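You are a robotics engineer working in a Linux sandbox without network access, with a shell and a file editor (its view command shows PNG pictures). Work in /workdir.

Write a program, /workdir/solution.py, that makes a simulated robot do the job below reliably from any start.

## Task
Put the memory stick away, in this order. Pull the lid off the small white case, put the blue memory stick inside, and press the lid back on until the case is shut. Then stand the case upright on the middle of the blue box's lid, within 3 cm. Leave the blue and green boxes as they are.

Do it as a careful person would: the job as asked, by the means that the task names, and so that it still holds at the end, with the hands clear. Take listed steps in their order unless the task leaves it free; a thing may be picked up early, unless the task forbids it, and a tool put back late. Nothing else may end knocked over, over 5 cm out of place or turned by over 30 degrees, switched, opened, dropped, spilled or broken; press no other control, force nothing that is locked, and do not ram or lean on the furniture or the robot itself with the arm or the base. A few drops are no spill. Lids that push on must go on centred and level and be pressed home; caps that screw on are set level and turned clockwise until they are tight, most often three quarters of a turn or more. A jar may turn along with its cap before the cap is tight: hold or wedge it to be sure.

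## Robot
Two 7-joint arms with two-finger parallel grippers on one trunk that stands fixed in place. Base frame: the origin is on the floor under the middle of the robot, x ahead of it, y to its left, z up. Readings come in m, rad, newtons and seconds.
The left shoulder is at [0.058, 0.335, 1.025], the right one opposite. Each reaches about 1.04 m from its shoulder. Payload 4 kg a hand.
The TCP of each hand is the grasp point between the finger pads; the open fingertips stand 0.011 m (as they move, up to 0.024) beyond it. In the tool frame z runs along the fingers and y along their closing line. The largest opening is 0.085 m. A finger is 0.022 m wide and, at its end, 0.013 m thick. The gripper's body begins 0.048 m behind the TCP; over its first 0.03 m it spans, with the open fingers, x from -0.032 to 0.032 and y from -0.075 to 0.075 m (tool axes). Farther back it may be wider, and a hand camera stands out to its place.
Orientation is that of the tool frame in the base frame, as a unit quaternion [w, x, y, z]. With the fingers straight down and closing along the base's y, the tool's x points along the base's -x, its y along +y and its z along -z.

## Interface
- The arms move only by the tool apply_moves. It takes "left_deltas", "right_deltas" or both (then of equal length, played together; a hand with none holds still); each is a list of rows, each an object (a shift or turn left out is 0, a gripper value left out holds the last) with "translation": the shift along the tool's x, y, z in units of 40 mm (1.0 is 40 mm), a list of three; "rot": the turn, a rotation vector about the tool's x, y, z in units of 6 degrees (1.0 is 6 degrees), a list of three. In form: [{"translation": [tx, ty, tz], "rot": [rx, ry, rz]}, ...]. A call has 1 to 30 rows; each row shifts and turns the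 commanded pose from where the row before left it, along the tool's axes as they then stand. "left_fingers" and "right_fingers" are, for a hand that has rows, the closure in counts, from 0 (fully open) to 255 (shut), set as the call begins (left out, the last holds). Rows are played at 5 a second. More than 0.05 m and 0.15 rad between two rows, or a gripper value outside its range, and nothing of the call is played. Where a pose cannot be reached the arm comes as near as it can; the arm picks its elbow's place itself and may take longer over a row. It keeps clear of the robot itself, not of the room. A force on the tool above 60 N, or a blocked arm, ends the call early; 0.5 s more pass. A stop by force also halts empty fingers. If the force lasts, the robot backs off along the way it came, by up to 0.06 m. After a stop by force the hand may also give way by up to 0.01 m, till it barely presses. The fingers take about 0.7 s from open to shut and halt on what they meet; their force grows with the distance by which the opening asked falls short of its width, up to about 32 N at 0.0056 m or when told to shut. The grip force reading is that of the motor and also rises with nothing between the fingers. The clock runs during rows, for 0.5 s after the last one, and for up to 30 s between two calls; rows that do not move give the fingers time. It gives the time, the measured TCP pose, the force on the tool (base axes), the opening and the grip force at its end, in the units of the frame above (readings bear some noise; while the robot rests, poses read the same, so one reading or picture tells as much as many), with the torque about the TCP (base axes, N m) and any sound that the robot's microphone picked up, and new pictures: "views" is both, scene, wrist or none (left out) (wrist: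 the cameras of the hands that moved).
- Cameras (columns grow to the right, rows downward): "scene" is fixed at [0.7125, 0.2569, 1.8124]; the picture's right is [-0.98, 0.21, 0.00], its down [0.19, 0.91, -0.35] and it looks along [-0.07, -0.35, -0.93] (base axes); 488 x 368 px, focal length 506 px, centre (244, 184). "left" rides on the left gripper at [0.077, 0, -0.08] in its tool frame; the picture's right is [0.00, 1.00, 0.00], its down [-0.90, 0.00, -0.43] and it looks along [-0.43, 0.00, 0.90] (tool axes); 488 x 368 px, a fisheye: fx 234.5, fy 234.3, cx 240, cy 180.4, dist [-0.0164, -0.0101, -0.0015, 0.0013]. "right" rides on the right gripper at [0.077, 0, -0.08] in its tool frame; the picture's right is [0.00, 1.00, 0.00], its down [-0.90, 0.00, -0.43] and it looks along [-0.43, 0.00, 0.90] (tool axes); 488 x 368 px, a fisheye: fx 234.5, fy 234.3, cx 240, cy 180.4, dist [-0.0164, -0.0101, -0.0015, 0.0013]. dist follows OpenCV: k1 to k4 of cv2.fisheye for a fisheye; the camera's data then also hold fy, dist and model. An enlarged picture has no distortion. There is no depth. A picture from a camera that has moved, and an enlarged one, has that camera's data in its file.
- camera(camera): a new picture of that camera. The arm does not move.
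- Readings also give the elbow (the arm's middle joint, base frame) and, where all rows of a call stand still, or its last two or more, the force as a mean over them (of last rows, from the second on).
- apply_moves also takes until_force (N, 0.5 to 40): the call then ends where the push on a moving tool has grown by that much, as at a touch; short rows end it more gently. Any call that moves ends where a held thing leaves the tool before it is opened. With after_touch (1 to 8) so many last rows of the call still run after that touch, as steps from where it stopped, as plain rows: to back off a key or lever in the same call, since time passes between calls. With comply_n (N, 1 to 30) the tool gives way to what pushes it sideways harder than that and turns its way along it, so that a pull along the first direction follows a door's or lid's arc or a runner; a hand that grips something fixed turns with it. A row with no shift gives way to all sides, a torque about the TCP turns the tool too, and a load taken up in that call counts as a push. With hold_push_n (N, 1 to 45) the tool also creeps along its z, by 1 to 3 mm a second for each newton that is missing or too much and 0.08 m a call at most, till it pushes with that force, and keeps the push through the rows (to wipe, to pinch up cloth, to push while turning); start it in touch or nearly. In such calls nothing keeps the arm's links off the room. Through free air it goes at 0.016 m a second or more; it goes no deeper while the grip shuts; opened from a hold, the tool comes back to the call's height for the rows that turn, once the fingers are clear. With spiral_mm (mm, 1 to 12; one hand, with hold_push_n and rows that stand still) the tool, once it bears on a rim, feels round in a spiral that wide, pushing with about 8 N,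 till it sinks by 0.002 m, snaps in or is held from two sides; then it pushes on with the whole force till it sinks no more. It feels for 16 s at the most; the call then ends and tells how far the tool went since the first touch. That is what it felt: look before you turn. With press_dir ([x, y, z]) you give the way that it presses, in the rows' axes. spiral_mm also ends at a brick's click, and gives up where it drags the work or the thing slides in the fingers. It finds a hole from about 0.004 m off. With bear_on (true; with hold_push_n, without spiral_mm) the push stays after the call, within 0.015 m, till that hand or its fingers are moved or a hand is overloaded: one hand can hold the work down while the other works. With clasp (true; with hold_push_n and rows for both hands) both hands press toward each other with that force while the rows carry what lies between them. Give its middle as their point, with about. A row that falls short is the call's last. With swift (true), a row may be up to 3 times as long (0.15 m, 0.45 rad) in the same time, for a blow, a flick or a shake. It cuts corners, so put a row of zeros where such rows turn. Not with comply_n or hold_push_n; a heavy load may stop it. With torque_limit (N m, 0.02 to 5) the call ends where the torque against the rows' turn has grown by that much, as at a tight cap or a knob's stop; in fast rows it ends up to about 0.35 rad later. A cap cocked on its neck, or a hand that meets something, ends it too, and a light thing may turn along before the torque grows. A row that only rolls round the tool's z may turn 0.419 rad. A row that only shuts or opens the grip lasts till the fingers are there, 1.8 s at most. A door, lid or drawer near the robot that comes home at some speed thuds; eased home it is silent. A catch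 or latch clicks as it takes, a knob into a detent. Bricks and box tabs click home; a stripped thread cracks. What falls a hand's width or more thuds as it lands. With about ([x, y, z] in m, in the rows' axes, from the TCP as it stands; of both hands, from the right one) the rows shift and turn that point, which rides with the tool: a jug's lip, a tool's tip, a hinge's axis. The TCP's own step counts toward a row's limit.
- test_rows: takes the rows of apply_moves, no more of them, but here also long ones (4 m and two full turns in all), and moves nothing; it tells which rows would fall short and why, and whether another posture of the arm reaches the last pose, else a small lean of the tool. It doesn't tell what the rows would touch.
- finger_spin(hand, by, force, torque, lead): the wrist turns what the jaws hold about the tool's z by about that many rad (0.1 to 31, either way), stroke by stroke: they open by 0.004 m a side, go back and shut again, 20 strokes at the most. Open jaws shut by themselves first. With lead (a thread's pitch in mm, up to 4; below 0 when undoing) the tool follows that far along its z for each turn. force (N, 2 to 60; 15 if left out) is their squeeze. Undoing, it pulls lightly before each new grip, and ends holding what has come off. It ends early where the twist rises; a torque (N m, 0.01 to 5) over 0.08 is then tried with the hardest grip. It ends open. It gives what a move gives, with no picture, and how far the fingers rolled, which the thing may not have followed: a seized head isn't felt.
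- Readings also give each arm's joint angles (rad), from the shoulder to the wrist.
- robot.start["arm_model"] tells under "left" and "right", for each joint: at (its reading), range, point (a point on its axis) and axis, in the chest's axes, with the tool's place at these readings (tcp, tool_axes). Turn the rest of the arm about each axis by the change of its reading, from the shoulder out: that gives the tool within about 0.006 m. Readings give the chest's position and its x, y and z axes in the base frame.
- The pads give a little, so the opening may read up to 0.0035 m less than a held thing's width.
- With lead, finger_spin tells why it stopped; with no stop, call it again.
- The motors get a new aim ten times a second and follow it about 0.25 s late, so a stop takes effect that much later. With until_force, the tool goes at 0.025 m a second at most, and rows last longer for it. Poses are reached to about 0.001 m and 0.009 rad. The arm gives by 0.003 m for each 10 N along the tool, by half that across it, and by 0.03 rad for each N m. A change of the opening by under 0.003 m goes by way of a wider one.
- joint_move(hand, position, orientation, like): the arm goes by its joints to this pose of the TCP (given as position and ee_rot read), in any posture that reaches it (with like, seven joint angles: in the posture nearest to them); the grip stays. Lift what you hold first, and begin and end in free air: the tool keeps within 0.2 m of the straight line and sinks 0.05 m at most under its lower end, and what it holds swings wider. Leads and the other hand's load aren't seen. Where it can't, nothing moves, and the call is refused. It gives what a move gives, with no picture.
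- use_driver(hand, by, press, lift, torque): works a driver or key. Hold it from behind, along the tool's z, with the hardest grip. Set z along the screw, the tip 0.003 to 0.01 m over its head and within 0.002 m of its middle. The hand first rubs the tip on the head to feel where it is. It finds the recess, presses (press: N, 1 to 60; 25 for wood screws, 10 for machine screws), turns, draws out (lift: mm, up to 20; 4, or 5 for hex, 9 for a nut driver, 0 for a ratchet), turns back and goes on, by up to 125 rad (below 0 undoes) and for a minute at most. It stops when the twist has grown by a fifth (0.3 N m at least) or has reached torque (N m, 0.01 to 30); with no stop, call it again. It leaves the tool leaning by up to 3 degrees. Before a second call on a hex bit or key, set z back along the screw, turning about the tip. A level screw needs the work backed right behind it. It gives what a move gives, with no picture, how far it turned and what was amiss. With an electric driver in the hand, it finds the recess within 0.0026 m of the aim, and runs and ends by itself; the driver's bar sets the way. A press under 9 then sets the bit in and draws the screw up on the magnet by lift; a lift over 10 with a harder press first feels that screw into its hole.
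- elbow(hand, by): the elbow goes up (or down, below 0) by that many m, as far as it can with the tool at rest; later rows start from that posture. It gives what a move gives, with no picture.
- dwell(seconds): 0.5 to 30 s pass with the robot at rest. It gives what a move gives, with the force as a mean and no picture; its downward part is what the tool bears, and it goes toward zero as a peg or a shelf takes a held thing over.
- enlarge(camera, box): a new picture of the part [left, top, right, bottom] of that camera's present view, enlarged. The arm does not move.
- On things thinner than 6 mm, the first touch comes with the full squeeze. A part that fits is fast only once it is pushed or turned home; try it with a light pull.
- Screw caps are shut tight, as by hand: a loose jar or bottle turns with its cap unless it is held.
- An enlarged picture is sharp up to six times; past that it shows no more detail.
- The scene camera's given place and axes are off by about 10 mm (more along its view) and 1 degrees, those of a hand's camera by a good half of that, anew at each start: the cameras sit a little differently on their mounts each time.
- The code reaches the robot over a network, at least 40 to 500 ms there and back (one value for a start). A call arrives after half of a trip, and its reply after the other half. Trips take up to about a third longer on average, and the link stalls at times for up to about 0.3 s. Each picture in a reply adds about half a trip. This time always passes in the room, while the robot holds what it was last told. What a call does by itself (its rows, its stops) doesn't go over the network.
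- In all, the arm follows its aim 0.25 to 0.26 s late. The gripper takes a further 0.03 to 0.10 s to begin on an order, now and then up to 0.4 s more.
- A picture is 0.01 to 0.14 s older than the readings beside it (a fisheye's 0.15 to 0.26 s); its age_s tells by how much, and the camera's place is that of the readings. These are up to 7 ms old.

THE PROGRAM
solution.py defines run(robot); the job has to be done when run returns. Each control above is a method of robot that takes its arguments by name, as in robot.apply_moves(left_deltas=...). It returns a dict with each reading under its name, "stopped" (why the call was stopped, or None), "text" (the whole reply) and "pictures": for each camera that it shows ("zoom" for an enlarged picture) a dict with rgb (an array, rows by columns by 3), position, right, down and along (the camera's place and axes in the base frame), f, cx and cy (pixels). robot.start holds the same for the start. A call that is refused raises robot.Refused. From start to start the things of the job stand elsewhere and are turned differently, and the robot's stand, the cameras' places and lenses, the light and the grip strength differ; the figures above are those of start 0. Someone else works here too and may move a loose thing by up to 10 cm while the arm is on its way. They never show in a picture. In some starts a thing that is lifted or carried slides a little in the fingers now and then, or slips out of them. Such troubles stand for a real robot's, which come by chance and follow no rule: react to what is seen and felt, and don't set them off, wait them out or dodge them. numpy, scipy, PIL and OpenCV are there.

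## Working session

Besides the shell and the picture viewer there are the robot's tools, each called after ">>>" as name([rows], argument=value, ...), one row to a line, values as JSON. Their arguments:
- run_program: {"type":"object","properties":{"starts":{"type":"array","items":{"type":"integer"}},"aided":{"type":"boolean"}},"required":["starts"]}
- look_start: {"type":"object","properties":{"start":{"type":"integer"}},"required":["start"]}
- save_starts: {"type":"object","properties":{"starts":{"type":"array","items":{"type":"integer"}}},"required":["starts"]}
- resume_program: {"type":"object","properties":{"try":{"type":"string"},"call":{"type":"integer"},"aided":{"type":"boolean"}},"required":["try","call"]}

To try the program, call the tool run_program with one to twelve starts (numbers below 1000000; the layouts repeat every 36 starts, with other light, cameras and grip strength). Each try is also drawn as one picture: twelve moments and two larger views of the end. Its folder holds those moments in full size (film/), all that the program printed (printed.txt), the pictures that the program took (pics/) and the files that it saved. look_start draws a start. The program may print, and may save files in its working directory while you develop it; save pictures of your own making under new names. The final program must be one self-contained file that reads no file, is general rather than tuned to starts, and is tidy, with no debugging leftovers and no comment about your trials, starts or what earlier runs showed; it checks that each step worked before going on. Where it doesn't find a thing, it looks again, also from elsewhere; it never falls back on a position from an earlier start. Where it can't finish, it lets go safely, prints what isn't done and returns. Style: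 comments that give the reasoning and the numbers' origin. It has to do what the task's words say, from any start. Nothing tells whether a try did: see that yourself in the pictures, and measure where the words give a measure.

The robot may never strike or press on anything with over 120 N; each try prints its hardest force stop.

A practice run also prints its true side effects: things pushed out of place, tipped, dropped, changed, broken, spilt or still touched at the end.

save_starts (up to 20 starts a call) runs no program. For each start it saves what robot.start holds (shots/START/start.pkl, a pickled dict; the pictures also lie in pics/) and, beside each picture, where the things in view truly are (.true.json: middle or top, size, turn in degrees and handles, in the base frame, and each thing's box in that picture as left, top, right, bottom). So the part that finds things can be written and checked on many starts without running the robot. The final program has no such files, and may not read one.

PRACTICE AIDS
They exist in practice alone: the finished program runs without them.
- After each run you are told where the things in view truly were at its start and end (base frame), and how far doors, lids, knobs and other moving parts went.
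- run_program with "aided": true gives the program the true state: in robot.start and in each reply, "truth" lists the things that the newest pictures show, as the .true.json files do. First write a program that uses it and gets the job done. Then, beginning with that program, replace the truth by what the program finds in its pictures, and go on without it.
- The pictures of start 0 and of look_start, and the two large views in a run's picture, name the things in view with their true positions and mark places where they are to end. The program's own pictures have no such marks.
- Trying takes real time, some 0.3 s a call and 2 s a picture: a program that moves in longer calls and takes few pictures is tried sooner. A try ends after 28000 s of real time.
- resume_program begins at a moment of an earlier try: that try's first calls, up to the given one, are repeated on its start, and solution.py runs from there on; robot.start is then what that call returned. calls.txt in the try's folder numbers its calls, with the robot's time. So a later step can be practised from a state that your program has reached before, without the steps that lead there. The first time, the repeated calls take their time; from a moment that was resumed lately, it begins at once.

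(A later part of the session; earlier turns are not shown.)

```bash
cd /workdir && cat src/c_eyes.py
```

```text
# ---------------------------------------------------------------------------- seeing
def rings(*sections, power=5, x=0.0):
    """Points round a rounded rectangle (a superellipse) for each (length, width, height) in mm."""
    turn = np.linspace(0, 2 * np.pi, 48, endpoint=False)
    unit = np.column_stack([np.cos(turn), np.sin(turn)])
    unit /= np.linalg.norm(unit, power, axis=1, keepdims=True)
    return np.vstack([np.column_stack([unit * (length / 2, width / 2) + (x, 0), np.full(48, z)])
                      for length, width, z in sections]) / 1000


def corners(box):
    return np.array(list(itertools.product(*box.T)))


# What draws a thing's outline, as measured in close pictures: convex parts, the foremost
# first; -1 marks a hollow. Of the stick it is the blue body.
LID_SHAPE = rings((54.7, 38.5, 0.3), (55.7, 39.5, 1.3), (55.7, 39.5, 8.3), (54.9, 38.7, 9.2))
BODY_SHAPE = rings((44, 31, 0), (47.8, 33.8, 3), (47, 33.3, 65))
STICK_SHAPE = rings((40.4, 13.5, 0), (43.8, 17, 2), (43.8, 17, 7), (40.4, 13.5, 9), power=10, x=-6.5)
SHAPES = {'lid': [(LID_SHAPE, 1)],
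          'shut case': [(LID_SHAPE + (LID_SEAT + 0.0003) * UP, 1), (BODY_SHAPE, 1)],
          'open case': [(rings((44.1, 31.2, 71.3)), -1),
                        (rings((48.4, 34.3, 64.5), (48.4, 34.3, 71.3)), 1), (BODY_SHAPE, 1)],
          'stick': [(STICK_SHAPE, 1)],
          'blue box': [(corners(thing_box('blue box') + [[0.0009], [-0.0007]]), 1)],    # blunt edges
          'green box': [(corners(thing_box('green box') + [[0.0009], [-0.0007]]), 1)]}
PLUG = skin(np.array([(0.020, -0.005, 0.004), (0.028, 0.005, 0.0067)]), 0.0015)
LID_RIM, LID_HOLLOW = rings((53.2, 37, 9.5)), rings((47, 31, 9.5))     # seen on an upturned lid
BY_PLUG = [(0, 0.014, -0.003), (0, -0.014, -0.003), (0.017, 0, -0.003)]
WHITE = ('shut case', 'open case', 'lid')

# How a thing can rest on a level surface, its usual way first. The shut case lies on its
# lid's edge, which stands out 3.5 mm on the long and 5 mm on the short sides.
QUARTER = np.pi / 2
OVERTURNED = pose(SIZE['lid'][2] * UP, (np.pi, 0, 0))
RESTS = {'shut case': [pose(), pose(0.017 * UP, (QUARTER - 0.054, 0, 0)),
                       pose(0.024 * UP, (0, QUARTER - 0.077, 0)), pose(0.075 * UP, (np.pi, 0, 0))],
         'open case': [pose(), pose(0.017 * UP, (QUARTER, 0, 0)), pose(0.024 * UP, (0, QUARTER, 0))],
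         'stick': [pose(), pose(0.009 * UP, (QUARTER, 0, 0)),
                   pose(0.029 * UP, (0, -QUARTER, 0)), pose(0.029 * UP, (0, QUARTER, 0))],
         'lid': [pose(), OVERTURNED], 'blue box': [pose()], 'green box': [pose()]}

# Colours are (yellowness, greenness): logarithms of channel ratios, 0 for the white case.
# The wood lies this far from white in any light, and so serves as the white balance.
WOOD = np.array([0.34, -0.05])
CAMERAS = ('scene', 'left', 'right')
AHEAD = np.array([0.6, 0.05, 0.78])         # where a table stands that both arms can work on
ARMS_LENGTH = 1.05                          # things farther from the robot are none of its job

# How far a pose may differ from its guess, along and about the base's axes or, for a thing
# between the pads, the tool's: there it can slide along x and z and turn about y.
BOUND, FREE = 1e-4, 1.0
RESTING = (FREE, FREE, BOUND, BOUND, BOUND, FREE)
HELD = (0.006, 0.002, 0.003, 0.01, 0.03, 0.02)
SURE = 0.72                                 # this much of an outline must lie on edges

Sighting = collections.namedtuple('Sighting', 'view points planes sure support pose')
UNSEEN = Sighting(None, None, None, 0.0, 0.0, None)


def ramp(x, zero, one):
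    return np.clip((x - zero) / (one - zero), 0, 1)


def tints(rgb):
    """Each pixel's colour, and the logarithm of its brightness."""
    smooth = cv2.GaussianBlur(rgb.astype(np.float32), (0, 0), 0.8)
    red, green, blue = np.log(smooth + 4).transpose(2, 0, 1)
    return np.dstack([(red + green) / 2 - blue, green - red]), green


def stated_pose(picture):
    T = pose(picture['position'])
    T[:3, :3] = np.column_stack([picture['right'], picture['down'], picture['along']])
    return T


def half_turn(name):
    """The half turn that leaves a thing's outline as it is."""
    return pose(2 * SHAPES[name][-1][0].mean(axis=0) * (1, 1, 0), np.pi * UP)


class View:
    """A picture without distortion, and for each thing how much each pixel looks like it."""

    def __init__(self, picture, camera, cast):
        self.index = 6 * CAMERAS.index(camera)
        self.stated = stated_pose(picture)
        self.f, self.centre = picture['f'], np.array([picture['cx'], picture['cy']])
        tint, bright = tints(picture['rgb'])
        yellow, green = (tint - np.float32(cast)).transpose(2, 0, 1)
        wood = (abs(yellow - WOOD[0]) < 0.14) & (abs(green - WOOD[1]) < 0.1)
        bright = bright - (np.median(bright[wood]) if wood.mean() > 0.02 else np.log(110))
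        grey = ramp(yellow, 0.3, 0.12) * ramp(yellow, -0.4, -0.2) * ramp(abs(green), 0.3, 0.15)
        # Against the wood the fingers' brightness is about -0.7 and the lid's 0.45.
        self.like = dict.fromkeys(WHITE, grey * ramp(bright, -0.6, 0.5))
        # The stick's colour is about (-0.6, 0.3), the blue box's (-0.6, 0), the green's (0.4, 0.7).
        blue, hue = ramp(yellow, -0.1, -0.45), green / np.maximum(-yellow, 0.1)
        self.like['stick'] = blue * ramp(hue, 0.2, 0.35) * ramp(hue, 1.3, 0.8)
        self.like['blue box'] = blue * ramp(hue, 0.35, 0.2)
        self.like['green box'] = ramp(green, 0.15, 0.5) * ramp(yellow, -0.1, 0.1)
        self.like['button'] = ramp(green, -0.4, -0.7)
        self.like['wood'] = np.float32(wood & (bright > -0.6))
        self.like['shade'] = np.dstack([yellow, green, bright / 2])      # shadows count for less
        # The hands and the blue box may stand in front of a thing.
        self.like['cover'] = np.float32((grey > 0.5) & (bright < -0.3) | (self.like['blue box'] > 0.5))

    def frame(self, belief):
        """The camera's pose, corrected for how it sits on its mount."""
        return self.stated @ pose(*belief[self.index:self.index + 6].reshape(2, 3))

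    def pixels(self, points):
        return self.centre + self.f * points[..., :2] / np.maximum(points[..., 2:], 0.01)

    def rays(self, pixels):
        return np.insert((pixels - self.centre) / self.f, 2, 1, axis=-1)

    def sample(self, name, pixels):
        values = cv2.remap(self.like[name], np.float32(pixels).reshape(1, -1, 2), None,
                           cv2.INTER_LINEAR, borderMode=cv2.BORDER_REPLICATE)
        return values.reshape(pixels.shape[:-1] + self.like[name].shape[2:])

    def blobs(self, name):
        """The patches of a thing's colour as (mask, centre, area), the largest first."""
        mask = cv2.morphologyEx(np.uint8(self.like[name] > 0.33), cv2.MORPH_OPEN, np.ones((2, 2)))
        count, labels, stats, centres = cv2.connectedComponentsWithStats(mask)
        order = sorted(range(1, count), key=lambda k: -stats[k, cv2.CC_STAT_AREA])
        return [(labels == k, centres[k], float(stats[k, cv2.CC_STAT_AREA])) for k in order[:25]]

    def outline(self, name, T):
        """The points on the outline of a thing at T (camera frame), and the outward normals.

        The third result marks the points that have another part of the thing behind them.
        """
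        found, solids = [], 0
        hulls = [cv2.convexHull(np.float32(self.pixels(placed(T, part)))) for part, sign in SHAPES[name] if sign > 0]
        for part, sign in SHAPES[name]:
            if sign < 0 and inverse(T)[2, 3] < part[0, 2] + 0.02:
                continue                    # a hollow shows only from its open side
            pixels = np.float32(self.pixels(placed(T, part)))
            a = cv2.convexHull(pixels, returnPoints=False)[:, 0]
            b = np.roll(a, -1)
            lengths = np.linalg.norm(pixels[b] - pixels[a], axis=1)
            run = np.interp(np.arange(0.5, 60) / 60 * lengths.sum(),
                            np.append(0, lengths.cumsum()), np.arange(len(a) + 1))
            k, share = run.astype(int), run[:, None] % 1
            points = part[a[k]] * (1 - share) + part[b[k]] * share
            normals = sign * (pixels[b[k]] - pixels[a[k]])[:, ::-1] * (1, -1) / lengths[k, None]
            within = np.array([[cv2.pointPolygonTest(hull, p.tolist(), False) >= 0 for hull in hulls]
                               for p in self.pixels(placed(T, points))])
            behind = within[:, solids + (sign > 0):].any(axis=1)
            found.append(np.column_stack([points, normals, behind])[~within[:, :solids].any(axis=1)])
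            solids += sign > 0
        found = np.vstack(found)
        return found[:, :3], found[:, 3:5], found[:, 5] > 0

    def edges(self, name, T, reach):
        """Seek the thing's edge up to `reach` metres to each side of its outline.

        Returns the outline's points that have one, the planes from the camera through these
        edges, the share of the outline that has its edge close by, and these edges' strength.
        Edges need not show where something covers them, or where white lies on white.
        """
        points, normals, inner = self.outline(name, T)
        pixels = self.pixels(placed(T, points))
        span = int(np.clip(reach * self.f / T[2, 3], 3, 60))
        offsets = np.arange(-span - 3, span + 4)
        profile = self.sample(name, pixels[:, None] + offsets[:, None] * normals[:, None])
        fall, offsets = profile[:, :-4] - profile[:, 4:], offsets[2:-2]
        best = 1 + np.argmax((fall * (1 - 0.5 * abs(offsets) / span))[:, 1:-1], axis=1)
        before, peak, after = (fall[np.arange(len(best)), best + i] for i in (-1, 0, 1))
        vertex = (after - before) / np.maximum(4 * peak - 2 * before - 2 * after, 1e-6)
        offset = offsets[best] + np.clip(vertex, -1, 1)
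        tangents = np.insert(normals[:, ::-1] * (1, -1), 2, 0, axis=1)
        planes = np.cross(self.rays(pixels + offset[:, None] * normals), tangents)
        planes /= np.linalg.norm(planes, axis=1, keepdims=True)

        shown = ((pixels > 2) & (pixels < np.array(self.like[name].shape[::-1]) - 3)).all(axis=1)
        inside = pixels - 3 * normals
        bare = shown & ~inner & (self.sample('cover', inside) - self.sample(name, inside) < 0.5)
        seen = shown & (peak > 0.07)
        close = seen & (abs(offset) < span / 2 + 0.5)
        sure = close.sum() / max((close | bare).sum(), 0.6 * (~inner).sum())
        return points[seen], planes[seen], sure, np.minimum(peak[close], 0.3).sum()

    def overlay(self, name, T, worth):
        """Slide the thing's silhouette over a map at quarter size to where it covers the most.

        Returns what it covers there, and the shift in full pixels.
        """
        parts = [self.pixels(placed(T, part)) / 4 for part, sign in SHAPES[name] if sign > 0]
        low, high = np.floor(np.vstack(parts).min(axis=0)), np.ceil(np.vstack(parts).max(axis=0))
        if (high - low).max() > 200:
            return -np.inf, np.zeros(2)
        silhouette = np.zeros((high - low + 1).astype(int)[::-1], np.float32)
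        for part in parts:
            cv2.fillConvexPoly(silhouette, cv2.convexHull(np.int32(16 * (part - low))), 1, shift=4)
        rows, columns = silhouette.shape
        covered = cv2.matchTemplate(np.pad(worth, ((rows,), (columns,))), silhouette, cv2.TM_CCORR)
        _, most, _, place = cv2.minMaxLoc(covered)
        return most, 4 * (place - low - (columns, rows)) + 1.5


class Eyes:
    """Finds the things, and learns on the way how the cameras sit and how high the table is."""

    def __init__(self, robot, arms):
        self.robot, self.arms = robot, arms
        self.first = robot.start['pictures']
        self.mounts = {side: inverse(arm.pose) @ stated_pose(self.first[side]) for side, arm in arms.items()}
        self.casts = {}
        self.at = {}                        # where the things are that no hand carries
        self.table_outline = None
        # Six corrections for each camera, in its own frame, then the table's height. The
        # cameras' spreads are the data sheet's, the largest along the view.
        self.belief = np.append(np.zeros(18), AHEAD[2])
        scene, hand = [0.008, 0.008, 0.015] + [0.012] * 3, [0.004, 0.004, 0.008] + [0.008] * 3
        self.certainty = np.diag(np.array(scene + hand + hand + [0.03]) ** -2)

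    # ---- pictures
    def picture(self, camera, point, radius):
        """An enlarged picture of what lies round a point, or None if that is out of view."""
        lens = self.first[camera]
        C = stated_pose(lens) if camera == 'scene' else self.arms[camera].pose @ self.mounts[camera]
        x, y, z = placed(inverse(C), point)
        off_axis = np.arctan2(np.hypot(x, y), z)
        # The fisheyes are near enough to equidistant for choosing a part of the picture.
        spread = lens['f'] * (np.tan(off_axis) if camera == 'scene' else off_axis)
        centre = (lens['cx'], lens['cy']) + spread * np.array([x, y]) / max(np.hypot(x, y), 1e-9)
        size = np.array(lens['rgb'].shape[1::-1])
        half = np.clip(lens['f'] * np.arctan(radius / np.linalg.norm((x, y, z))), 30, size[1] / 2)
        if off_axis > np.radians(62) or (abs(centre - size / 2) > size / 2 + half / 2).any():
            return None
        centre = np.clip(centre, half, size - half)
        box = np.append(centre - half, centre + half).astype(int).tolist()
        return self.robot.enlarge(camera=camera, box=box)['pictures']['zoom']

    def view(self, camera, point, radius):
        if camera not in self.casts and not self.balance(camera):
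            return None
        picture = self.picture(camera, point, radius)
        return picture and View(picture, camera, self.casts[camera])

    def balance(self, camera):
        """Take a camera's colour cast from the wood: brighter than floor and hands, not white."""
        picture = self.picture(camera, AHEAD, 0.15)
        if picture:
            tint, bright = tints(picture['rgb'])
            usable = picture['rgb'].max(axis=2) < 250
            low, high = np.percentile(bright[usable], (60, 90))
            self.casts[camera] = np.median(tint[usable & (bright >= low) & (bright <= high)], axis=0) - WOOD
        return bool(picture)

    # ---- the table
    @property
    def table(self):
        return self.belief[18]

    def touched_table(self, height):
        """A touch tells the table's height to 0.3 mm, and through that something of the cameras."""
        self.certainty[18, 18] += 0.0003 ** -2
        change = np.linalg.inv(self.certainty)[18] * (height - self.table) / 0.0003 ** 2
        self.adopt(self.belief + change)

    def adopt(self, belief):
        for name, T in self.at.items():
            self.at[name] = moved(T, (belief[18] - self.table) * UP)
        self.belief = belief

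    def hit(self, view, pixels, height):
        """Where the rays through the pixels come down to that height."""
        C = view.frame(self.belief)
        rays = view.rays(pixels) @ C[:3, :3].T
< truncated lines 276-280 >
...e')['pictures']['scene'], 'scene', self.casts['scene'])
        wood = view.blobs('wood')[0][0]
        hull = cv2.convexHull(cv2.findNonZero(np.uint8(wood)))[:, 0]
        self.table_outline = np.float32(self.hit(view, hull, self.table)[:, :2])

    def find_button(self):
        """The red stop button, 0.1 m above the table, is only something to keep clear of."""
        for camera in CAMERAS:
            view = self.view(camera, middle('blue box', self.at['blue box']), 0.6)
            for _, centre, area in view.blobs('button') if view else []:
                place = self.hit(view, centre, self.table + 0.1) - 0.1 * UP
                if np.hypot(*place[:2]) < ARMS_LENGTH and area * (distance(view.stated, pose(place)) / view.f) ** 2 > 0.02 ** 2:
                    self.at['button'] = pose(place)
                    return

    def inland(self, point):
        """How far inside the table's edge a point lies."""
        return cv2.pointPolygonTest(self.table_outline, (float(point[0]), float(point[1])), True)

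    def level(self, name, view, pixel):
        """The height of what a thing seen at that pixel rests on."""
        if name == 'blue box':
            return self.table + SIZE['green box'][2]
        if name != 'green box' and 'blue box' in self.at:
            box = self.at['blue box']
            height = top('blue box', box)[2]
            spot = placed(inverse(box), self.hit(view, pixel, height + SIZE[name][2] / 2))
            if view.stated[2, 3] > height + 0.05 and (abs(spot) < thing_box('blue box')[1] + 0.01)[:2].all():
                return height
        return self.table

    # ---- fitting outlines
    def solve(self, sightings, T, guess, spread, blurs, doubt=1.0, axes=np.eye(3)):
        """From T, find the pose and the corrections that best put the outlines on their edges.

        An edge is good to 0.3 mm and half a pixel. Errors along an outline go together, so
        its 60 points count as 10 only, and all of it may look swollen or shrunk by that much.
        Cauchy weights disarm edges that stray by more than the blur. With little `doubt` the
        cameras and the outline's size are taken as they are.
        """
        freedom = np.kron(np.eye(2), axes) / spread
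        prior = block_diag(self.certainty / doubt, freedom @ freedom.T)
        rests = spread == RESTING           # then the thing rises and sinks with the table
        x = np.concatenate([np.zeros(19), (T - guess)[:3, 3], turn_of(T @ inverse(guess))])
        for blur in blurs:
            certainty, slope = prior.copy(), prior @ x
            for view, points, planes, *_ in sightings:
                C = view.frame(self.belief + x[:19])
                seen = placed(inverse(C) @ T, points)
                error = (seen * planes).sum(axis=1)
                normals = planes @ C[:3, :3].T
                J = np.zeros((len(points), 25))
                J[:, view.index:view.index + 6] = -np.hstack([planes, np.cross(seen, planes)])
                J[:, 18] = rests * normals[:, 2]
                J[:, 19:] = np.hstack([normals, np.cross(points @ T[:3, :3].T, normals)])
                noise = 0.0003 + 0.5 * distance(C, T) / view.f
                weight = 10 / 60 / noise ** 2 / (1 + (error / (noise + blur)) ** 2)
                W = np.diag(weight) - np.outer(weight, weight) / (weight.sum() + noise ** -2 / doubt)
                certainty += J.T @ W @ J
                slope += J.T @ W @ error
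            x -= np.linalg.solve(certainty, slope)
            T = moved(guess, x[19:22] + rests * x[18] * UP)
            T[:3, :3] = pose(turn=x[22:])[:3, :3] @ T[:3, :3]
        return T, self.belief + x[:19], certainty

    def align(self, view, name, T, guess, spread=RESTING, axes=np.eye(3)):
        """Draw the outline of the thing at T onto its edges, from 6 mm off down to 1.5 mm."""
        C, rests = view.frame(self.belief), spread == RESTING
        if rests:                           # the table's height and the cameras may still be off
            spread = (FREE, FREE, 0.01, BOUND, BOUND, FREE)
        scale = max(1, SIZE[name][0] / 0.07)        # the boxes are less true to their shape
        for reach in scale * np.array([0.006, 0.005, 0.003, 0.002, 0.0015]):
            found = (view,) + view.edges(name, inverse(C) @ T, reach)
            T = self.solve([found], T, guess, spread, [reach / 3 - 0.0005] * 3, 1e-4, axes)[0]
        rise = T[2, 3] - guess[2, 3]
        if rests:
            T = self.right_way_round(view, name, T)
        points, planes, sure, support = view.edges(name, inverse(C) @ T, reach)
        if rests:
            ray = middle(name, T) - C[:3, 3]
            T = moved(T, ray * rise / max(-ray[2], 0.02))
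            sure *= abs(rise) < 0.02 + 0.02 * np.linalg.norm(ray)
        return Sighting(view, points, planes, sure, support, T)

    def right_way_round(self, view, name, T):
        """Outlines do not tell the stick's ends or the lid's faces apart. In doubt T stands."""
        if name == 'stick' and abs(T[2, 0]) < 0.5:
            if self.plug_shows(view, T @ half_turn(name)) > self.plug_shows(view, T) + 0.1:
                return T @ half_turn(name)
        elif name == 'lid':
            face = inverse(view.frame(self.belief)) @ (T if upright(T) else T @ OVERTURNED)
            rim, hollow = (view.sample('shade', view.pixels(placed(face, ring)))[:, 2] for ring in (LID_RIM, LID_HOLLOW))
            contrast = np.median(rim - hollow)      # about 0.17 if the hollow is up, else 0
            if contrast > 0.08 if upright(T) else contrast < 0.04:
                return T @ OVERTURNED
        return T

    def plug_shows(self, view, T):
        """The blue body is alike at both ends. The plug, bright or dark, differs from all round it."""
        T = inverse(view.frame(self.belief)) @ T
        plug, *around = (view.sample('shade', view.pixels(placed(T, PLUG + by))) for by in [0] + BY_PLUG)
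        not_blue = 1 - view.sample('stick', view.pixels(placed(T, PLUG)))
        return min(np.mean(not_blue * ramp(np.linalg.norm(plug - np.median(beside, axis=0), axis=1), 0, 0.3))
                   for beside in around)

    def fit(self, view, name, blob):
        """Try each way of resting and each turn on a patch of colour; refine the best of them.

        The thing is also tried nearer and farther, as the cameras may be 0.015 m off that way.
        """
        mask, centre = blob
        worth = np.where(mask, 1, 0.75 * np.maximum(view.like['cover'], view.like[name] > 0.33) - 1)
        worth = cv2.resize(np.float32(worth), None, fx=0.25, fy=0.25, interpolation=cv2.INTER_AREA)
        to_camera, level = inverse(view.frame(self.belief)), self.level(name, view, centre)

        def slid(T, rise, pixel):
            inner = placed(T, SHAPES[name][-1][0].mean(axis=0))
            covered, shift = view.overlay(name, to_camera @ moved(T, self.hit(view, pixel, inner[2]) - inner), worth)
            return covered, moved(T, self.hit(view, pixel + shift, inner[2]) - inner), rise, pixel + shift

        guesses = []
        for rest in RESTS[name]:
            trials = []
            yaws = np.radians(np.arange(0, 180 if upright(rest) else 360, 12))
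            for yaw, rise in itertools.product(yaws, (0, -0.012, 0.012)):
                trials.append(slid(standing((level + rise) * UP, yaw) @ rest, rise, centre))
            # Seen from near by, a silhouette changes as it slides; so the best slide once more.
            trials = [slid(*trial[1:]) for trial in sorted(trials, key=lambda trial: -trial[0])[:12]]
            guesses += sorted(trials, key=lambda trial: -trial[0])[:3]
        # A guess has to account for half of the patch, and nearly for as much as the best does.
        needed = max(0.5 * mask.sum() / 16, 0.8 * max(guess[0] for guess in guesses))
        fits = [self.align(view, name, T, moved(T, -rise * UP)) for covered, T, rise, _ in guesses if covered >= needed]
        return max(fits, default=UNSEEN, key=lambda s: s.sure + 0.1 * (
            upright(s.pose) + (name == 'stick' and self.plug_shows(view, s.pose))))

    # ---- looking
    def patches(self, view, name):
        """The patches of colour that could be the thing, by size and place: (place, blob)."""
        x, y, z = SIZE[name]
        ground = np.maximum.reduce([view.like[kind] for kind in ('wood', 'blue box', 'green box')])
        for mask, centre, area in view.blobs(name):
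            place = self.hit(view, centre, self.level(name, view, centre) + z / 2)
            area *= (placed(inverse(view.stated), place)[2] / view.f) ** 2
            if name in WHITE and 'button' in self.at and distance(pose(place), self.at['button']) < 0.11:
                continue                    # the button's box is light grey
            if np.hypot(*place[:2]) < ARMS_LENGTH and 0.06 < area / (x * y + x * z) < 2.5:
                border = cv2.dilate(np.uint8(mask), np.ones((15, 15))) > mask
                if ground[border].mean() > 0.1:
                    yield place, (mask, centre)

    def around(self, name, camera, point):
        return self.view(camera, point, 0.045 + 0.6 * max(SIZE[name]))

    def recognise(self, view, name, near):
        """The thing, if one of the two patches nearest to a point is it and nothing else white."""
        for place, blob in sorted(self.patches(view, name), key=lambda p: np.linalg.norm(p[0] - near))[:2]:
            found = self.fit(view, name, blob) if np.linalg.norm(place - near) < 0.12 else UNSEEN
            rivals = [other for other in WHITE if name in WHITE and other != name]
            if found.sure > SURE and all(self.fit(view, other, blob).sure < found.sure + 0.05 for other in rivals):
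                return found
        return None

    def check(self, name, camera, T):
        """Look for a resting thing where it should be."""
        view = self.around(name, camera, middle(name, T))
        if not view:
            return None
        found = self.align(view, name, T, T)
        # In a hand's shadow the edges are faint; fewer will do to confirm that nothing changed.
        unchanged = distance(found.pose, T) < 0.003 and angle(found.pose, T) < 0.05
        if found.sure > (SURE - 0.1 if unchanged else SURE + 0.1):
            return found
        return self.recognise(view, name, middle(name, T))

    def search(self, name, camera, near):
        """Look for a resting thing all over the table, nearest to a point first."""
        view = self.view(camera, near * (1, 1, 0) + self.table * UP, 0.4)
        places = [place for place, _ in self.patches(view, name)] if view else []
        for place in sorted(places, key=lambda place: np.linalg.norm(place - near))[:4]:
            view = self.around(name, camera, place)
            found = view and self.recognise(view, name, place)
            if found:
                return found
        return None

    def merge(self, name, sightings):
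        """A resting thing's pose from several sightings, the closest one leading.

        Their differences tell how the cameras sit, if the thing's outline is true enough.
        """
        lead = max(sightings, key=lambda s: s.sure * s.view.f / distance(s.view.stated, s.pose))
        agreeing = []
        for s in sightings:
            if s.pose[:3, 0] @ lead.pose[:3, 0] < -0.5:
                s = s._replace(points=placed(half_turn(name), s.points), pose=s.pose @ half_turn(name))
            if distance(s.pose, lead.pose) < 0.06 and angle(s.pose, lead.pose) < 0.2:
                agreeing.append(s)
        T, belief, C = self.solve(agreeing, lead.pose, lead.pose, RESTING, (0.03, 0.01, 0.003, 0.001, 0, 0))
        change = belief - self.belief
        if change @ self.certainty @ change > 6 ** 2:      # no camera is that far off: the thing moved
            T, belief, C = self.solve([lead], lead.pose, lead.pose, RESTING, (0.003, 0.001, 0, 0))
        elif len(agreeing) > 1 and name in WHITE + ('blue box',):
            self.certainty = C[:19, :19] - C[:19, 19:] @ np.linalg.solve(C[19:, 19:], C[19:, :19])
            self.adopt(belief)
        return moved(T, (self.table - belief[18]) * UP)

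    def locate(self, name, cameras, every=False):
        """Find a resting thing anew, with the first camera that shows it or with every one.

        Returns the weight of the evidence: 0 if it is unseen, up to 1 for each camera.
        """
        known, sightings = self.at.get(name), []
        for camera in cameras:
            guess = sightings[0].pose if sightings else known
            found = guess is not None and self.check(name, camera, guess)
            if not found and not sightings:
                found = self.search(name, camera, AHEAD if guess is None else middle(name, guess))
            if found:
                sightings.append(found)
                if not every:
                    break
        if not sightings:
            return 0
        T = self.merge(name, sightings)
        if known is not None and name != 'stick' and angle(T @ half_turn(name), known) < angle(T, known):
            T = T @ half_turn(name)         # the same pose, told as it was before
        self.at[name] = T
        return sum(s.sure ** 3 for s in sightings)

    def glimpse(self, name, camera, T):
        """Measure a thing in that camera's hand, where it may have slid from T. None if unseen."""
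        view, tool = self.around(name, camera, middle(name, T)), self.arms[camera].pose
        if not view:
            return None
        # One camera tells depth and tilt poorly, so T stands unless another pose fits clearly better.
        kept = Sighting(view, *view.edges(name, inverse(view.frame(self.belief)) @ T, 0.0015), T)
        down = -tool[2, :3] * (1, 0, 1)
        guesses = [tool @ pose(sag * down + across * np.cross(down, (0, 1, 0)), (0, turn, 0)) @ inverse(tool) @ T
                   for sag, across, turn in itertools.product(
                       (0, 0.008, 0.016), (0, 0.008, -0.008), (0, 0.15, -0.15, 0.35, -0.35))]
        fits = [self.align(view, name, guess, guess, HELD, tool[:3, :3]) for guess in guesses]
        weights = [1.6, 1.4] + [1] * (len(fits) - 1)
        best = max(zip(weights, [kept] + fits), key=lambda fit: fit[0] * fit[1].support)[1]
        return best if best is kept or best.sure > SURE else None

    def stick_inside(self, camera):
        """Whether blue as large as a quarter of the stick's end shows within the open case's rim."""
        found = self.check('open case', camera, self.at['open case'])
        if not found:
            raise Setback('the inside of the case is not to be seen')
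        view, hollow = found.view, SHAPES['open case'][0][0]
        seen = placed(inverse(view.frame(self.belief)) @ found.pose, hollow)
        rim = cv2.fillConvexPoly(np.zeros_like(view.like['stick']), np.int32(view.pixels(seen)), 1)
        area = (rim * view.like['stick']).sum() * (seen[:, 2].mean() / view.f) ** 2
        return area > SIZE['stick'][1] * SIZE['stick'][2] / 4
```

```bash
cd /workdir && cat src/d_arm.py dev/sim.py dev/t14.py dev/debug.py dev/two.py dev/ed.py
```

```text
# ---------------------------------------------------------------------------- the arms
ROW_SHIFT, ROW_TURN = 0.040, np.radians(6)  # the units of a row
WIDE_OPEN = 0.085
WRIST_TO_TCP = 0.310                        # from the arm model: joint 6 to the TCP
ARM_SPAN = (0.29, 0.715)                    # shoulder to wrist: links of 0.42 and 0.31 m, elbow bent
HOME_JOINTS = [-0.44, 0.23, 0.05, 1.57, -0.82, 1.27, 1.57]      # either arm at rest, elbow up
TWIST_LIMIT = np.radians(160)               # joint 7 ends at 175 degrees


class Arm:
    """One arm: what it last read, what it was last told, and what it holds."""

    def __init__(self, robot, side):
        self.robot, self.side = robot, side
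        self.inward = -1 if side == 'left' else 1       # the sense of y, and of a turn, toward the other arm
        self.shoulder = np.array([0.058, -0.335 * self.inward, 1.025])
        # At rest the hand is high up at its own side, with its camera on the table's middle.
        # Any nearer, the elbow would stand right over the shoulder, where joints 1 and 3 spin.
        self.home = pointing((0.56, -0.34 * self.inward, 1.15), np.radians(50 * self.inward), np.radians(45))
        self.grip = None                    # how the fingers hold a thing, if they do
        self.load = None                    # that thing's name, once it is lifted
        self.heard = ''
        self.read(robot.start)
        self.aim = self.pose                # rows count from the commanded pose

    def read(self, reply):
        w, x, y, z = reply[self.side + '_ee_rot']
        self.pose = pose(reply[self.side + '_position'], Rotation.from_quat([x, y, z, w]).as_rotvec())
        self.opening = reply[self.side + '_opening']
        self.elbow = np.array(reply[self.side + '_elbow'])
        self.joints = np.array(reply[self.side + '_joint angles'])
        self.heard += ' '.join(line for line in reply['text'].splitlines() if line.startswith('heard'))

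    @staticmethod
    def rows(start, poses):
        steps = [inverse(A) @ B for A, B in zip([start] + poses, poses)]
        return [{'translation': (S[:3, 3] / ROW_SHIFT).tolist(), 'rot': (turn_of(S) / ROW_TURN).tolist()}
                for S in steps]

    def play(self, poses, opening=None, **options):
        """Play one row per pose. Returns why the arm stopped early, or None."""
        if opening is not None:
            options[self.side + '_fingers'] = int(round(255 * max(0, 1 - opening / WIDE_OPEN)))
        for first in range(0, len(poses), 30):
            part = poses[first:first + 30]
            reply = self.robot.apply_moves(**{self.side + '_deltas': self.rows(self.aim, part)}, **options)
            self.read(reply)
            self.aim = part[-1]
            stop = reply['stopped'] or ('out of reach' if 'out of reach' in reply['text'] else None)
            if stop:
                self.wait()
                self.aim = self.pose
                return stop
        return None

    def wait(self, seconds=0.5):
        self.read(self.robot.dwell(seconds=seconds))

    def follow(self, path, step=0.035, **options):
        """Go along the poses in free air and come to rest; a stop is a setback."""
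        poses = divided(self.aim, path, step, min(0.13, 5 * step))
        stop = self.play(poses + poses[-1:] * 2, **options)
        if stop:
            raise Setback(f'the {self.side} arm stopped: {stop}')

    def feel(self, target, force, step=0.001):
        """Creep toward the target until the push grows by `force`. Tells whether it did."""
        stop = self.play(divided(self.aim, [target], step, 0.02) + [target], until_force=force)
        if stop and 'as much as was asked' not in stop:
            raise Setback(f'the {self.side} arm stopped: {stop}')
        return bool(stop)

    def toward(self, T):
        """The aim that brings the tool to T nearby, allowing for how far it now misses its aim."""
        return T @ inverse(self.pose) @ self.aim

    def fingers(self, opening):
        self.play([self.aim] * 2, opening)

    def raise_elbow(self):
        """The elbow drifts from move to move, and the range of the hand's twist with it."""
        self.read(self.robot.elbow(hand=self.side, by=0.4))

    def wound_up(self):
        """Whether the shoulder or the wrist has gone through its straight posture and turned over."""
        return self.joints[1] < 0 or abs(self.joints[4]) > np.radians(110)

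    def unwind(self):
        """Rise by feel to home's height and go there by the joints, into its usual posture."""
        above = moved(self.aim, max(0, (self.home - self.aim)[2, 3]) * UP)
        self.play(between(self.aim, above, 0.01, 1), until_force=4)
        if self.pose[2, 3] < self.home[2, 3] - 0.05:
            raise Setback(f'the {self.side} arm cannot get clear')
        x, y, z, w = Rotation.from_matrix(self.home[:3, :3]).as_quat()
        self.read(self.robot.joint_move(hand=self.side, position=self.home[:3, 3].tolist(),
                                        orientation=[w, x, y, z], like=HOME_JOINTS))
        self.aim = self.home

    def can_follow(self, path):
        rows = self.rows(self.aim, path)
        return 'fall short' not in self.robot.test_rows(**{self.side + '_deltas': rows})['text']

    def angles(self, T):
        """Split a tool pose into a twist about the vertical and a lean from straight down.

        The twist counts from the way the arm reaches. It is what joint 7 has to turn, so a
        path along which it changes evenly never crosses that joint's end.
        """
        axis = np.cross(-UP, T[:3, 2])
        lean = axis / max(np.linalg.norm(axis), 1e-9) * np.arccos(np.clip(-T[2, 2], -1, 1))
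        azimuth = bearing((pose(turn=-lean) @ T)[:3, 0])
        outward = bearing(T[:3, 3] - self.shoulder)
        twist = wrapped(azimuth - outward)
        return twist, outward + twist, placed(standing((0, 0, 0), -azimuth), lean)

    def spare_reach(self, T):
        """How far inside the arm's span the pose lies; below 0 if it is out of reach."""
        span = np.linalg.norm(placed(T, (0, 0, -WRIST_TO_TCP)) - self.shoulder)
        if abs(self.angles(T)[0]) > TWIST_LIMIT:
            return -1.0
        return min(span - ARM_SPAN[0], ARM_SPAN[1] - span)

    def strain(self, T):
        """Level fingers come easily only if they point inward; else the elbow has to cross over."""
        return 1.5 * np.hypot(*T[:2, 2]) * max(0, 0.3 - self.inward * self.angles(T)[0])

    def routes(self, goal):
        """Paths to the goal, the lowest first, so that a thing that slips does not fall far."""
        start = self.aim
        (_, azimuth0, lean0), (_, azimuth1, lean1) = self.angles(start), self.angles(goal)

        def at(position, twisted, leaned):
            T = standing(position, azimuth0 + twisted * (azimuth1 - azimuth0))
            return T @ pose(turn=lean0 + leaned * (lean1 - lean0)) @ pose(turn=(np.pi, 0, 0))

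        s = np.linspace(0, 1, 13)
        early, late = np.minimum(2 * s, 1), np.maximum(2 * s - 1, 0)
        # Twisting sweeps least room while the fingers point down.
        twist, lean = (early, late) if np.linalg.norm(lean0) < np.linalg.norm(lean1) else (late, early)
        timings = [(s, s, s), (s, twist, lean), (late, early, early), (early, late, late)]
        lower = min(start[2, 3], goal[2, 3])
        for rise, timing in itertools.product((0, 0.02, 0.04, 0.07, 0.1, 0.14, 0.18, 0.22, 0.26, 0.3), timings):
            a, b = (np.append(T[:2, 3], max(T[2, 3], lower + rise)) for T in (start, goal))
            path = [at(a + gone * (b - a), twisted, leaned) for gone, twisted, leaned in zip(*timing)]
            yield path[:1] + path + path[-1:] + [goal]      # a pause keeps the corners from being cut

    def boxes(self):
        """The hand and the forearm as obstacles for the other arm."""
        wrist = placed(self.pose, (0, 0, -WRIST_TO_TCP))
        along = self.elbow - wrist
        forearm = pointing(wrist, bearing(along), -np.arcsin(along[2] / np.linalg.norm(along)))
        return [(self.pose, box) for box in hand_boxes(self.opening)] + [
            (forearm, np.array([(-0.05, -0.05, 0), (0.05, 0.05, np.linalg.norm(along))]))]

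# planning only: the arms go where they are told and the eyes know the truth
import sys,pickle,json,time,types,traceback
exec(''.join(open('/workdir/src/'+f).read() for f in('a_head.py','b_geom.py','c_eyes.py','d_arm.py','e_hands.py','f_job.py')))
class Refused(Exception): pass
def make(n,mode,seed):
    start=pickle.load(open(f'/workdir/shots/{n}/start.pkl','rb')); tr={}
    for c in CAMERAS:
        for t in json.load(open(f'/workdir/shots/{n}/pics/000_{c}.true.json'))['things']: tr[t['name']]=t
    J=Job(types.SimpleNamespace(start=start,Refused=Refused,camera=lambda camera:start)); E=J.eyes; E.belief[18]=.785
    tint,b=tints(start['pictures']['scene']['rgb'][120:260,170:330]); E.casts['scene']=np.median(tint[(b>np.percentile(b,60))&(b<np.percentile(b,90))],0)-WOOD; E.find_table()
    c=np.array(tr['small case']['centre'])*(1,1,0)+.785*UP; s=tr['usb stick']
    W={'shut case':standing(c,np.radians(107)),'blue box':standing(c+(.15,-.134,.079),np.radians(112)),'green box':standing(c+(.155,-.154,0),np.radians(112)),
       'button':pose(c+(.2,.2,0)),'stick':standing(np.array(s['centre'])*(1,1,0)+.785*UP,np.radians(s['yaw']))}
    rng=np.random.default_rng(seed); J.L=[]
    def scatter(name,r,rests,yaw):
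        for _ in range(500):
            T0=J.at[name]; T=standing((T0[:3,3]+rng.uniform(-r,r,3))*(1,1,0)+.785*UP,bearing(T0[:3,0])+rng.uniform(-yaw,yaw))@rests[rng.integers(len(rests))]
            if distance(T,T0)<r+.08 and E.inland(middle(name,T))>.025 and gap(placed(T,skin(thing_box(name))),J.things(name))>.012: J.at[name]=T; J.L.append('%s at %s yaw %.0f z %.1f'%(name,np.round(T[:2,3],3),np.degrees(bearing(T[:3,0])),T[2,2])); return
    J.at.update(W)
    if mode=='moved': scatter('shut case',.075,[pose()],.2); scatter('stick',.075,[pose()],3)
    if mode=='stick': scatter('stick',.1,RESTS['stick'],3)
    if mode=='tumbled': scatter('shut case',.1,RESTS['shut case'][1:],3); J.shut=J.filled=J.touched=True; del J.at['stick']
    if mode=='open': J.at['open case']=J.at.pop('shut case'); scatter('open case',.1,RESTS['open case'][1:],3); J.at['lid']=pose((.63,-.1,.785)); scatter('lid',.1,[pose()],3); J.touched=True
    if mode=='lid':
        J.at['open case']=J.at.pop('shut case'); J.at['lid']=pose((.6,-.03,.785)); J.at['open case']=next(T for T in J.places('open case',J.at['open case']) if J.steadying('open case',T,.03,.3)); del J.at['stick']
        scatter('lid',.15,RESTS['lid'][1:],3); J.touched=True
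    def locate(name,cams,every=False):
        if name=='lid' and name in J.at and abs(J.at[name][2,2])<.9:
            T=J.at[name]; J.at[name]=standing(middle(name,T)*(1,1,0)+.785*UP,bearing(T[:3,1])-QUARTER)
        return float(name in J.at)
    E.locate=locate; E.glimpse=lambda *a:None; E.stick_inside=lambda c:True; E.touched_table=lambda h:None; J.tap=lambda *a:.86
    for arm in(J.left,J.right):
        def play(poses,opening=None,arm=arm,**k):
            arm.pose=arm.aim=poses[-1]; arm.heard='snap'; w=placed(arm.pose,(0,0,-.31)); d=w-arm.shoulder; L=np.linalg.norm(d); a=(.42**2-.31**2+L*L)/2/L
            u=UP-.6*arm.inward*np.array([0,1,0])*np.hypot(*arm.pose[:2,2]); u=u-d*(u@d)/L/L; arm.elbow=arm.shoulder+d*a/L+u/np.linalg.norm(u)*np.sqrt(max(.42**2-a*a,0))
            if opening is not None: arm.opening=opening or (arm.grip.width if arm.grip else 0)
        arm.play=play; arm.wait=arm.raise_elbow=lambda:None; arm.can_follow=lambda p:True; arm.wound_up=lambda:False
        arm.feel=lambda T,f,s=0,arm=arm:(arm.play([moved(T,{2.5:.012,3:.0}.get(f,0)*UP)]),f!=4)[1]
        arm.unwind=lambda arm=arm:(J.L.append('UNWIND'),arm.play([arm.home]))
    g=J.grasp
    def grasp(arm,name,grip): J.L.append('%s:%s#%s'%(arm.side[0],name[:5],''.join(str(i) for i,h in enumerate(GRIPS[name]) if h is grip))); return g(arm,name,grip)
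    J.grasp=grasp; return J
def one(a):
    J=make(*a); t=time.process_time(); ok=False
    for k in range(3):
        try: J.work(); ok=True; break
        except Setback as s: J.L.append('!'+str(s)); J.let_go()
    return a,ok,J.L,time.process_time()-t
if __name__=='__main__':
    import multiprocessing as mp
    for mode in sys.argv[1].split(','):
        jobs=[(n,mode,n+100*k) for n in (map(int,sys.argv[3].split(',')) if len(sys.argv)>3 else range(36)) for k in range(int(sys.argv[2]))]
        R=mp.Pool(2).map(one,jobs,1); print(mode,sum(r[1] for r in R),'of',len(R),'cpu mean %.0f max %.0f'%(np.mean([r[3] for r in R]),max(r[3] for r in R)))
        for a,ok,L,t in R:
            if not ok or any(l[0] in'!U' for l in L) or len(sys.argv)>3: print(' ',a[0],a[2],ok,'%.0fs'%t,' '.join(dict.fromkeys(L))[:230])
from sim import *
J=make(19,'plain',0); name='shut case'; T=J.at[name]
for arm in(J.left,J.right):
  for i,g in enumerate(GRIPS[name]):
    P=T@g.pose; pts=placed(P,hand_skin(round(ajar(g)*1000))[0])
    if pts[:,2].min()>.785 and min(arm.spare_reach(P),arm.spare_reach(backed(P,.07)))>-.06:
        print(arm.side,i,'reach %.3f %.3f'%(arm.spare_reach(P),arm.spare_reach(backed(P,.07))),'tw %.0f'%np.degrees(arm.angles(P)[0]),{k[:5]:round(min(gap(placed(backed(P,b),hand_skin(round(ajar(g)*1000))[0]),[(S,thing_box(k))]) for b in(0,.07)),3) for k,S in J.at.items() if k!=name})
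spots=[S for S in J.places(name,T) if J.steadying(name,S,.03,.3)]; print(len(spots),[(np.round(S[:2,3],2).tolist(),round(np.degrees(bearing(S[:3,0])))) for S in spots[:40:2]])


# ======== development only
import time as _time, pickle as _pickle, traceback as _tb
_LOG=open('log.txt','w'); _TR={}; _Q={}; _LT=['']; _N=[0]; _T=[0.]; _CALL=[0]
_print=print
def log(*a): _print('[%d %.0fs]'%(_CALL[0],_T[0]),*a,file=_LOG,flush=True)
_TN={'shut case':'small case','open case':'small case','lid':'small case lid','stick':'usb stick','blue box':'box lid','green box':'green'}
def _note(r):
    _T[0]=r.get('time',_T[0]) or _T[0]
    for k in('left','right'):
        if k+'_joint angles' in r: _Q[k]=np.round(np.degrees(r[k+'_joint angles'])).astype(int).tolist()
    for t in r.get('truth',[]) or []:
        _TR['green' if t['name']=='box' and t['size'][0]>.15 else t['name']]=t
def _vs(name,T):
    t=_TR.get(_TN[name]); s='%s z%.3f yaw %.0f tilt %.0f'%(np.round(T[:2,3],3),T[2,3],np.degrees(bearing(T[:3,0])),np.degrees(np.arccos(min(1,T[2,2]))))
    if t:
        c=placed(T,UP*({'shut case':.0355,'blue box':.099}.get(name,SIZE[name][2]/2))); per=360 if name=='stick' else 90 if name=='green box' else 180
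        s+=' ERR %s %.1f (true tilt %s)'%(np.round((c-t['centre'])*1000,1),(np.degrees(bearing(T[:3,0]))-t['yaw']+per/2)%per-per/2,t['tilt'])
    return s
class _Spy:
    def __init__(s,r): s._r=r; s.start=r.start; s.Refused=r.Refused; _note(r.start)
    def __getattr__(s,k):
        f=getattr(s._r,k)
        def g(**kw):
            r=f(**kw); _CALL[0]+=1; _note(r); _LT[0]=r['text']
            if r.get('stopped') and 'as much as was asked' not in r['stopped']: log('STOPPED',r['stopped'])
            if k!='test_rows' and 'heard' in r['text']: log([l for l in r['text'].splitlines() if l.startswith('heard')])
            return r
        return g
_vi=View.__init__
def _vinit(s,picture,camera,cast): _vi(s,picture,camera,cast); s.pic=picture; s.cam=camera; s.cast=cast; _N[0]+=1; s.n=_N[0]; _LAST[0]=s
View.__init__=_vinit; _LAST=[None]
def _save(E,v,name,s,tag):
    im=np.ascontiguousarray(v.pic['rgb'][...,::-1])
    if s:
        T,b,_=E.solve([s],s.pose,s.pose,(.03,.03,.03,.1,.1,.1),[.003,.001,0,0],1e-4); Tc=inverse(v.frame(b))@T
        for p in v.pixels(placed(Tc,v.outline(name,Tc)[0])): cv2.circle(im,(int(p[0]*8),int(p[1]*8)),10,(0,0,255),-1,cv2.LINE_AA,3)
    cv2.putText(im,'%d %s %s %s %s'%(v.n,tag,name,v.cam,'%.2f'%s.sure if s else 'NONE'),(4,18),0,.6,(0,255,255),2); cv2.imwrite('v%03d.jpg'%v.n,im)
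    if not s or s.sure<.86: _pickle.dump((v.pic,v.cam,v.cast,E.belief,E.certainty,dict(E.at),E.table_outline),open('v%03d.pkl'%v.n,'wb'))
def _wrap(cls,k,after):
    f=getattr(cls,k)
    def g(s,*a,**kw):
        n=_N[0]; r=f(s,*a,**kw); after(s,r,n,*a,**kw); return r
    setattr(cls,k,g)
def _seen(tag):
    def after(E,r,n,name,camera,*a,**kw):
        log('  ',tag,name,camera,'v%d'%_N[0] if _N[0]>n else 'no view','sure %.2f '%r.sure+_vs(name,r.pose)+(' KEPT' if tag=='glimpse' and r.pose is a[0] else '') if r else 'NONE')
        if _N[0]>n: _save(E,_LAST[0],name,r,tag)
        if _N[0]>n and tag=='glimpse': v=_LAST[0]; _pickle.dump((v.pic,v.cam,v.cast,E.belief,E.certainty,name,a[0],E.arms[camera].pose,_TR.get(_TN[name])),open('g%03d.pkl'%v.n,'wb'))
    return after
for _k in('check','search','glimpse'):
    if hasattr(Eyes,_k): _wrap(Eyes,_k,_seen(_k))
_wrap(Eyes,'merge',lambda E,r,n,name,s:len(s)>1 and log(' MERGE',name,len(s),_vs(name,r),'table %.4f '%E.table))
def _P(T): return '%s az %.0f pitch %.0f'%(np.round(T[:3,3],3),np.degrees(bearing(T[:3,0]+T[:3,2])),np.degrees(np.arcsin(np.clip(-T[2,2],-1,1))))
def _before(cls,k,fmt):
    f=getattr(cls,k)
    def g(s,*a,**kw): log(k,fmt(s,*a,**kw)); return f(s,*a,**kw)
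    setattr(cls,k,g)
for _k in('survey','open_case','fill_case','close_case','deliver','let_go','look_inside'): _before(Job,_k,lambda s:'='*20)
_before(Hands,'grasp',lambda s,arm,name,g:'%s %s grip %s %s'%(arm.side,name,[i for i,h in enumerate(GRIPS[name]) if h is g],_P(s.at[name]@g.pose)))
_before(Hands,'stopover',lambda s,e:e.name)
_wrap(Hands,'travel',lambda s,r,n,arm,goal,*a,**k:log(' travel',arm.side,_P(goal),'err',np.round((arm.pose-goal)[:3,3]*1000,1),'tw %.0f'%np.degrees(arm.angles(goal)[0]),_Q[arm.side],np.round(arm.elbow,2)))
_wrap(Hands,'grasp',lambda s,r,n,arm,name,g:log(' grasped',r,'%.4f'%arm.opening,np.round((arm.grip.pose-g.pose)[:3,3]*1000,1) if r else ''))
_wrap(Hands,'carry',lambda s,r,n,arm,e:(_G.__setitem__(0,r@arm.grip.pose),log(' carried',e.name,_P(_G[0]))))
_G=[np.eye(4)]
_wrap(Arm,'feel',lambda s,r,n,t,f,*a:r and log(' felt',f,np.round(s.pose[:3,3],4),'vs goal',np.round((s.pose-_G[0])[:3,3]*1000,1)))
_wrap(Arm,'can_follow',lambda s,r,n,p:r or log(' cannot follow',s.side,_LT[0][_LT[0].find('(row'):][:70]))
_wrap(Job,'tap',lambda s,r,n,*a:log(' tap %.4f table %.4f'%(r,s.eyes.table)))
_wrap(Eyes,'stick_inside',lambda s,r,n,*a:log(' inside',r))
def print(*a): log('PRINT',*a); _print(*a)
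_wrap(Arm,'raise_elbow',lambda s,r,n:log(' elbow',s.side,np.round((s.pose-s.aim)[:3,3]*1000,1),_Q[s.side],np.round(s.elbow,2)))
_wrap(Arm,'unwind',lambda s,r,n:log(' UNWIND',s.side,np.round((s.pose-s.aim)[:3,3]*1000,1),_Q[s.side]))
_run=run
def run(robot):
    t=_time.process_time()
    try: _run(_Spy(robot))
    except Exception: log(_tb.format_exc()); print(_tb.format_exc()[-600:])
    print('%.0f s, cpu %.0f'%(_T[0],_time.process_time()-t))
ATTEMPTS=4
def edit(f,*pairs):
    f='/workdir/'+f; s=open(f).read()
    for a,b in zip(pairs[::2],pairs[1::2]):
        assert s.count(a)==1,(f,s.count(a),a)
        s=s.replace(a,b)
    open(f,'w').write(s)
```

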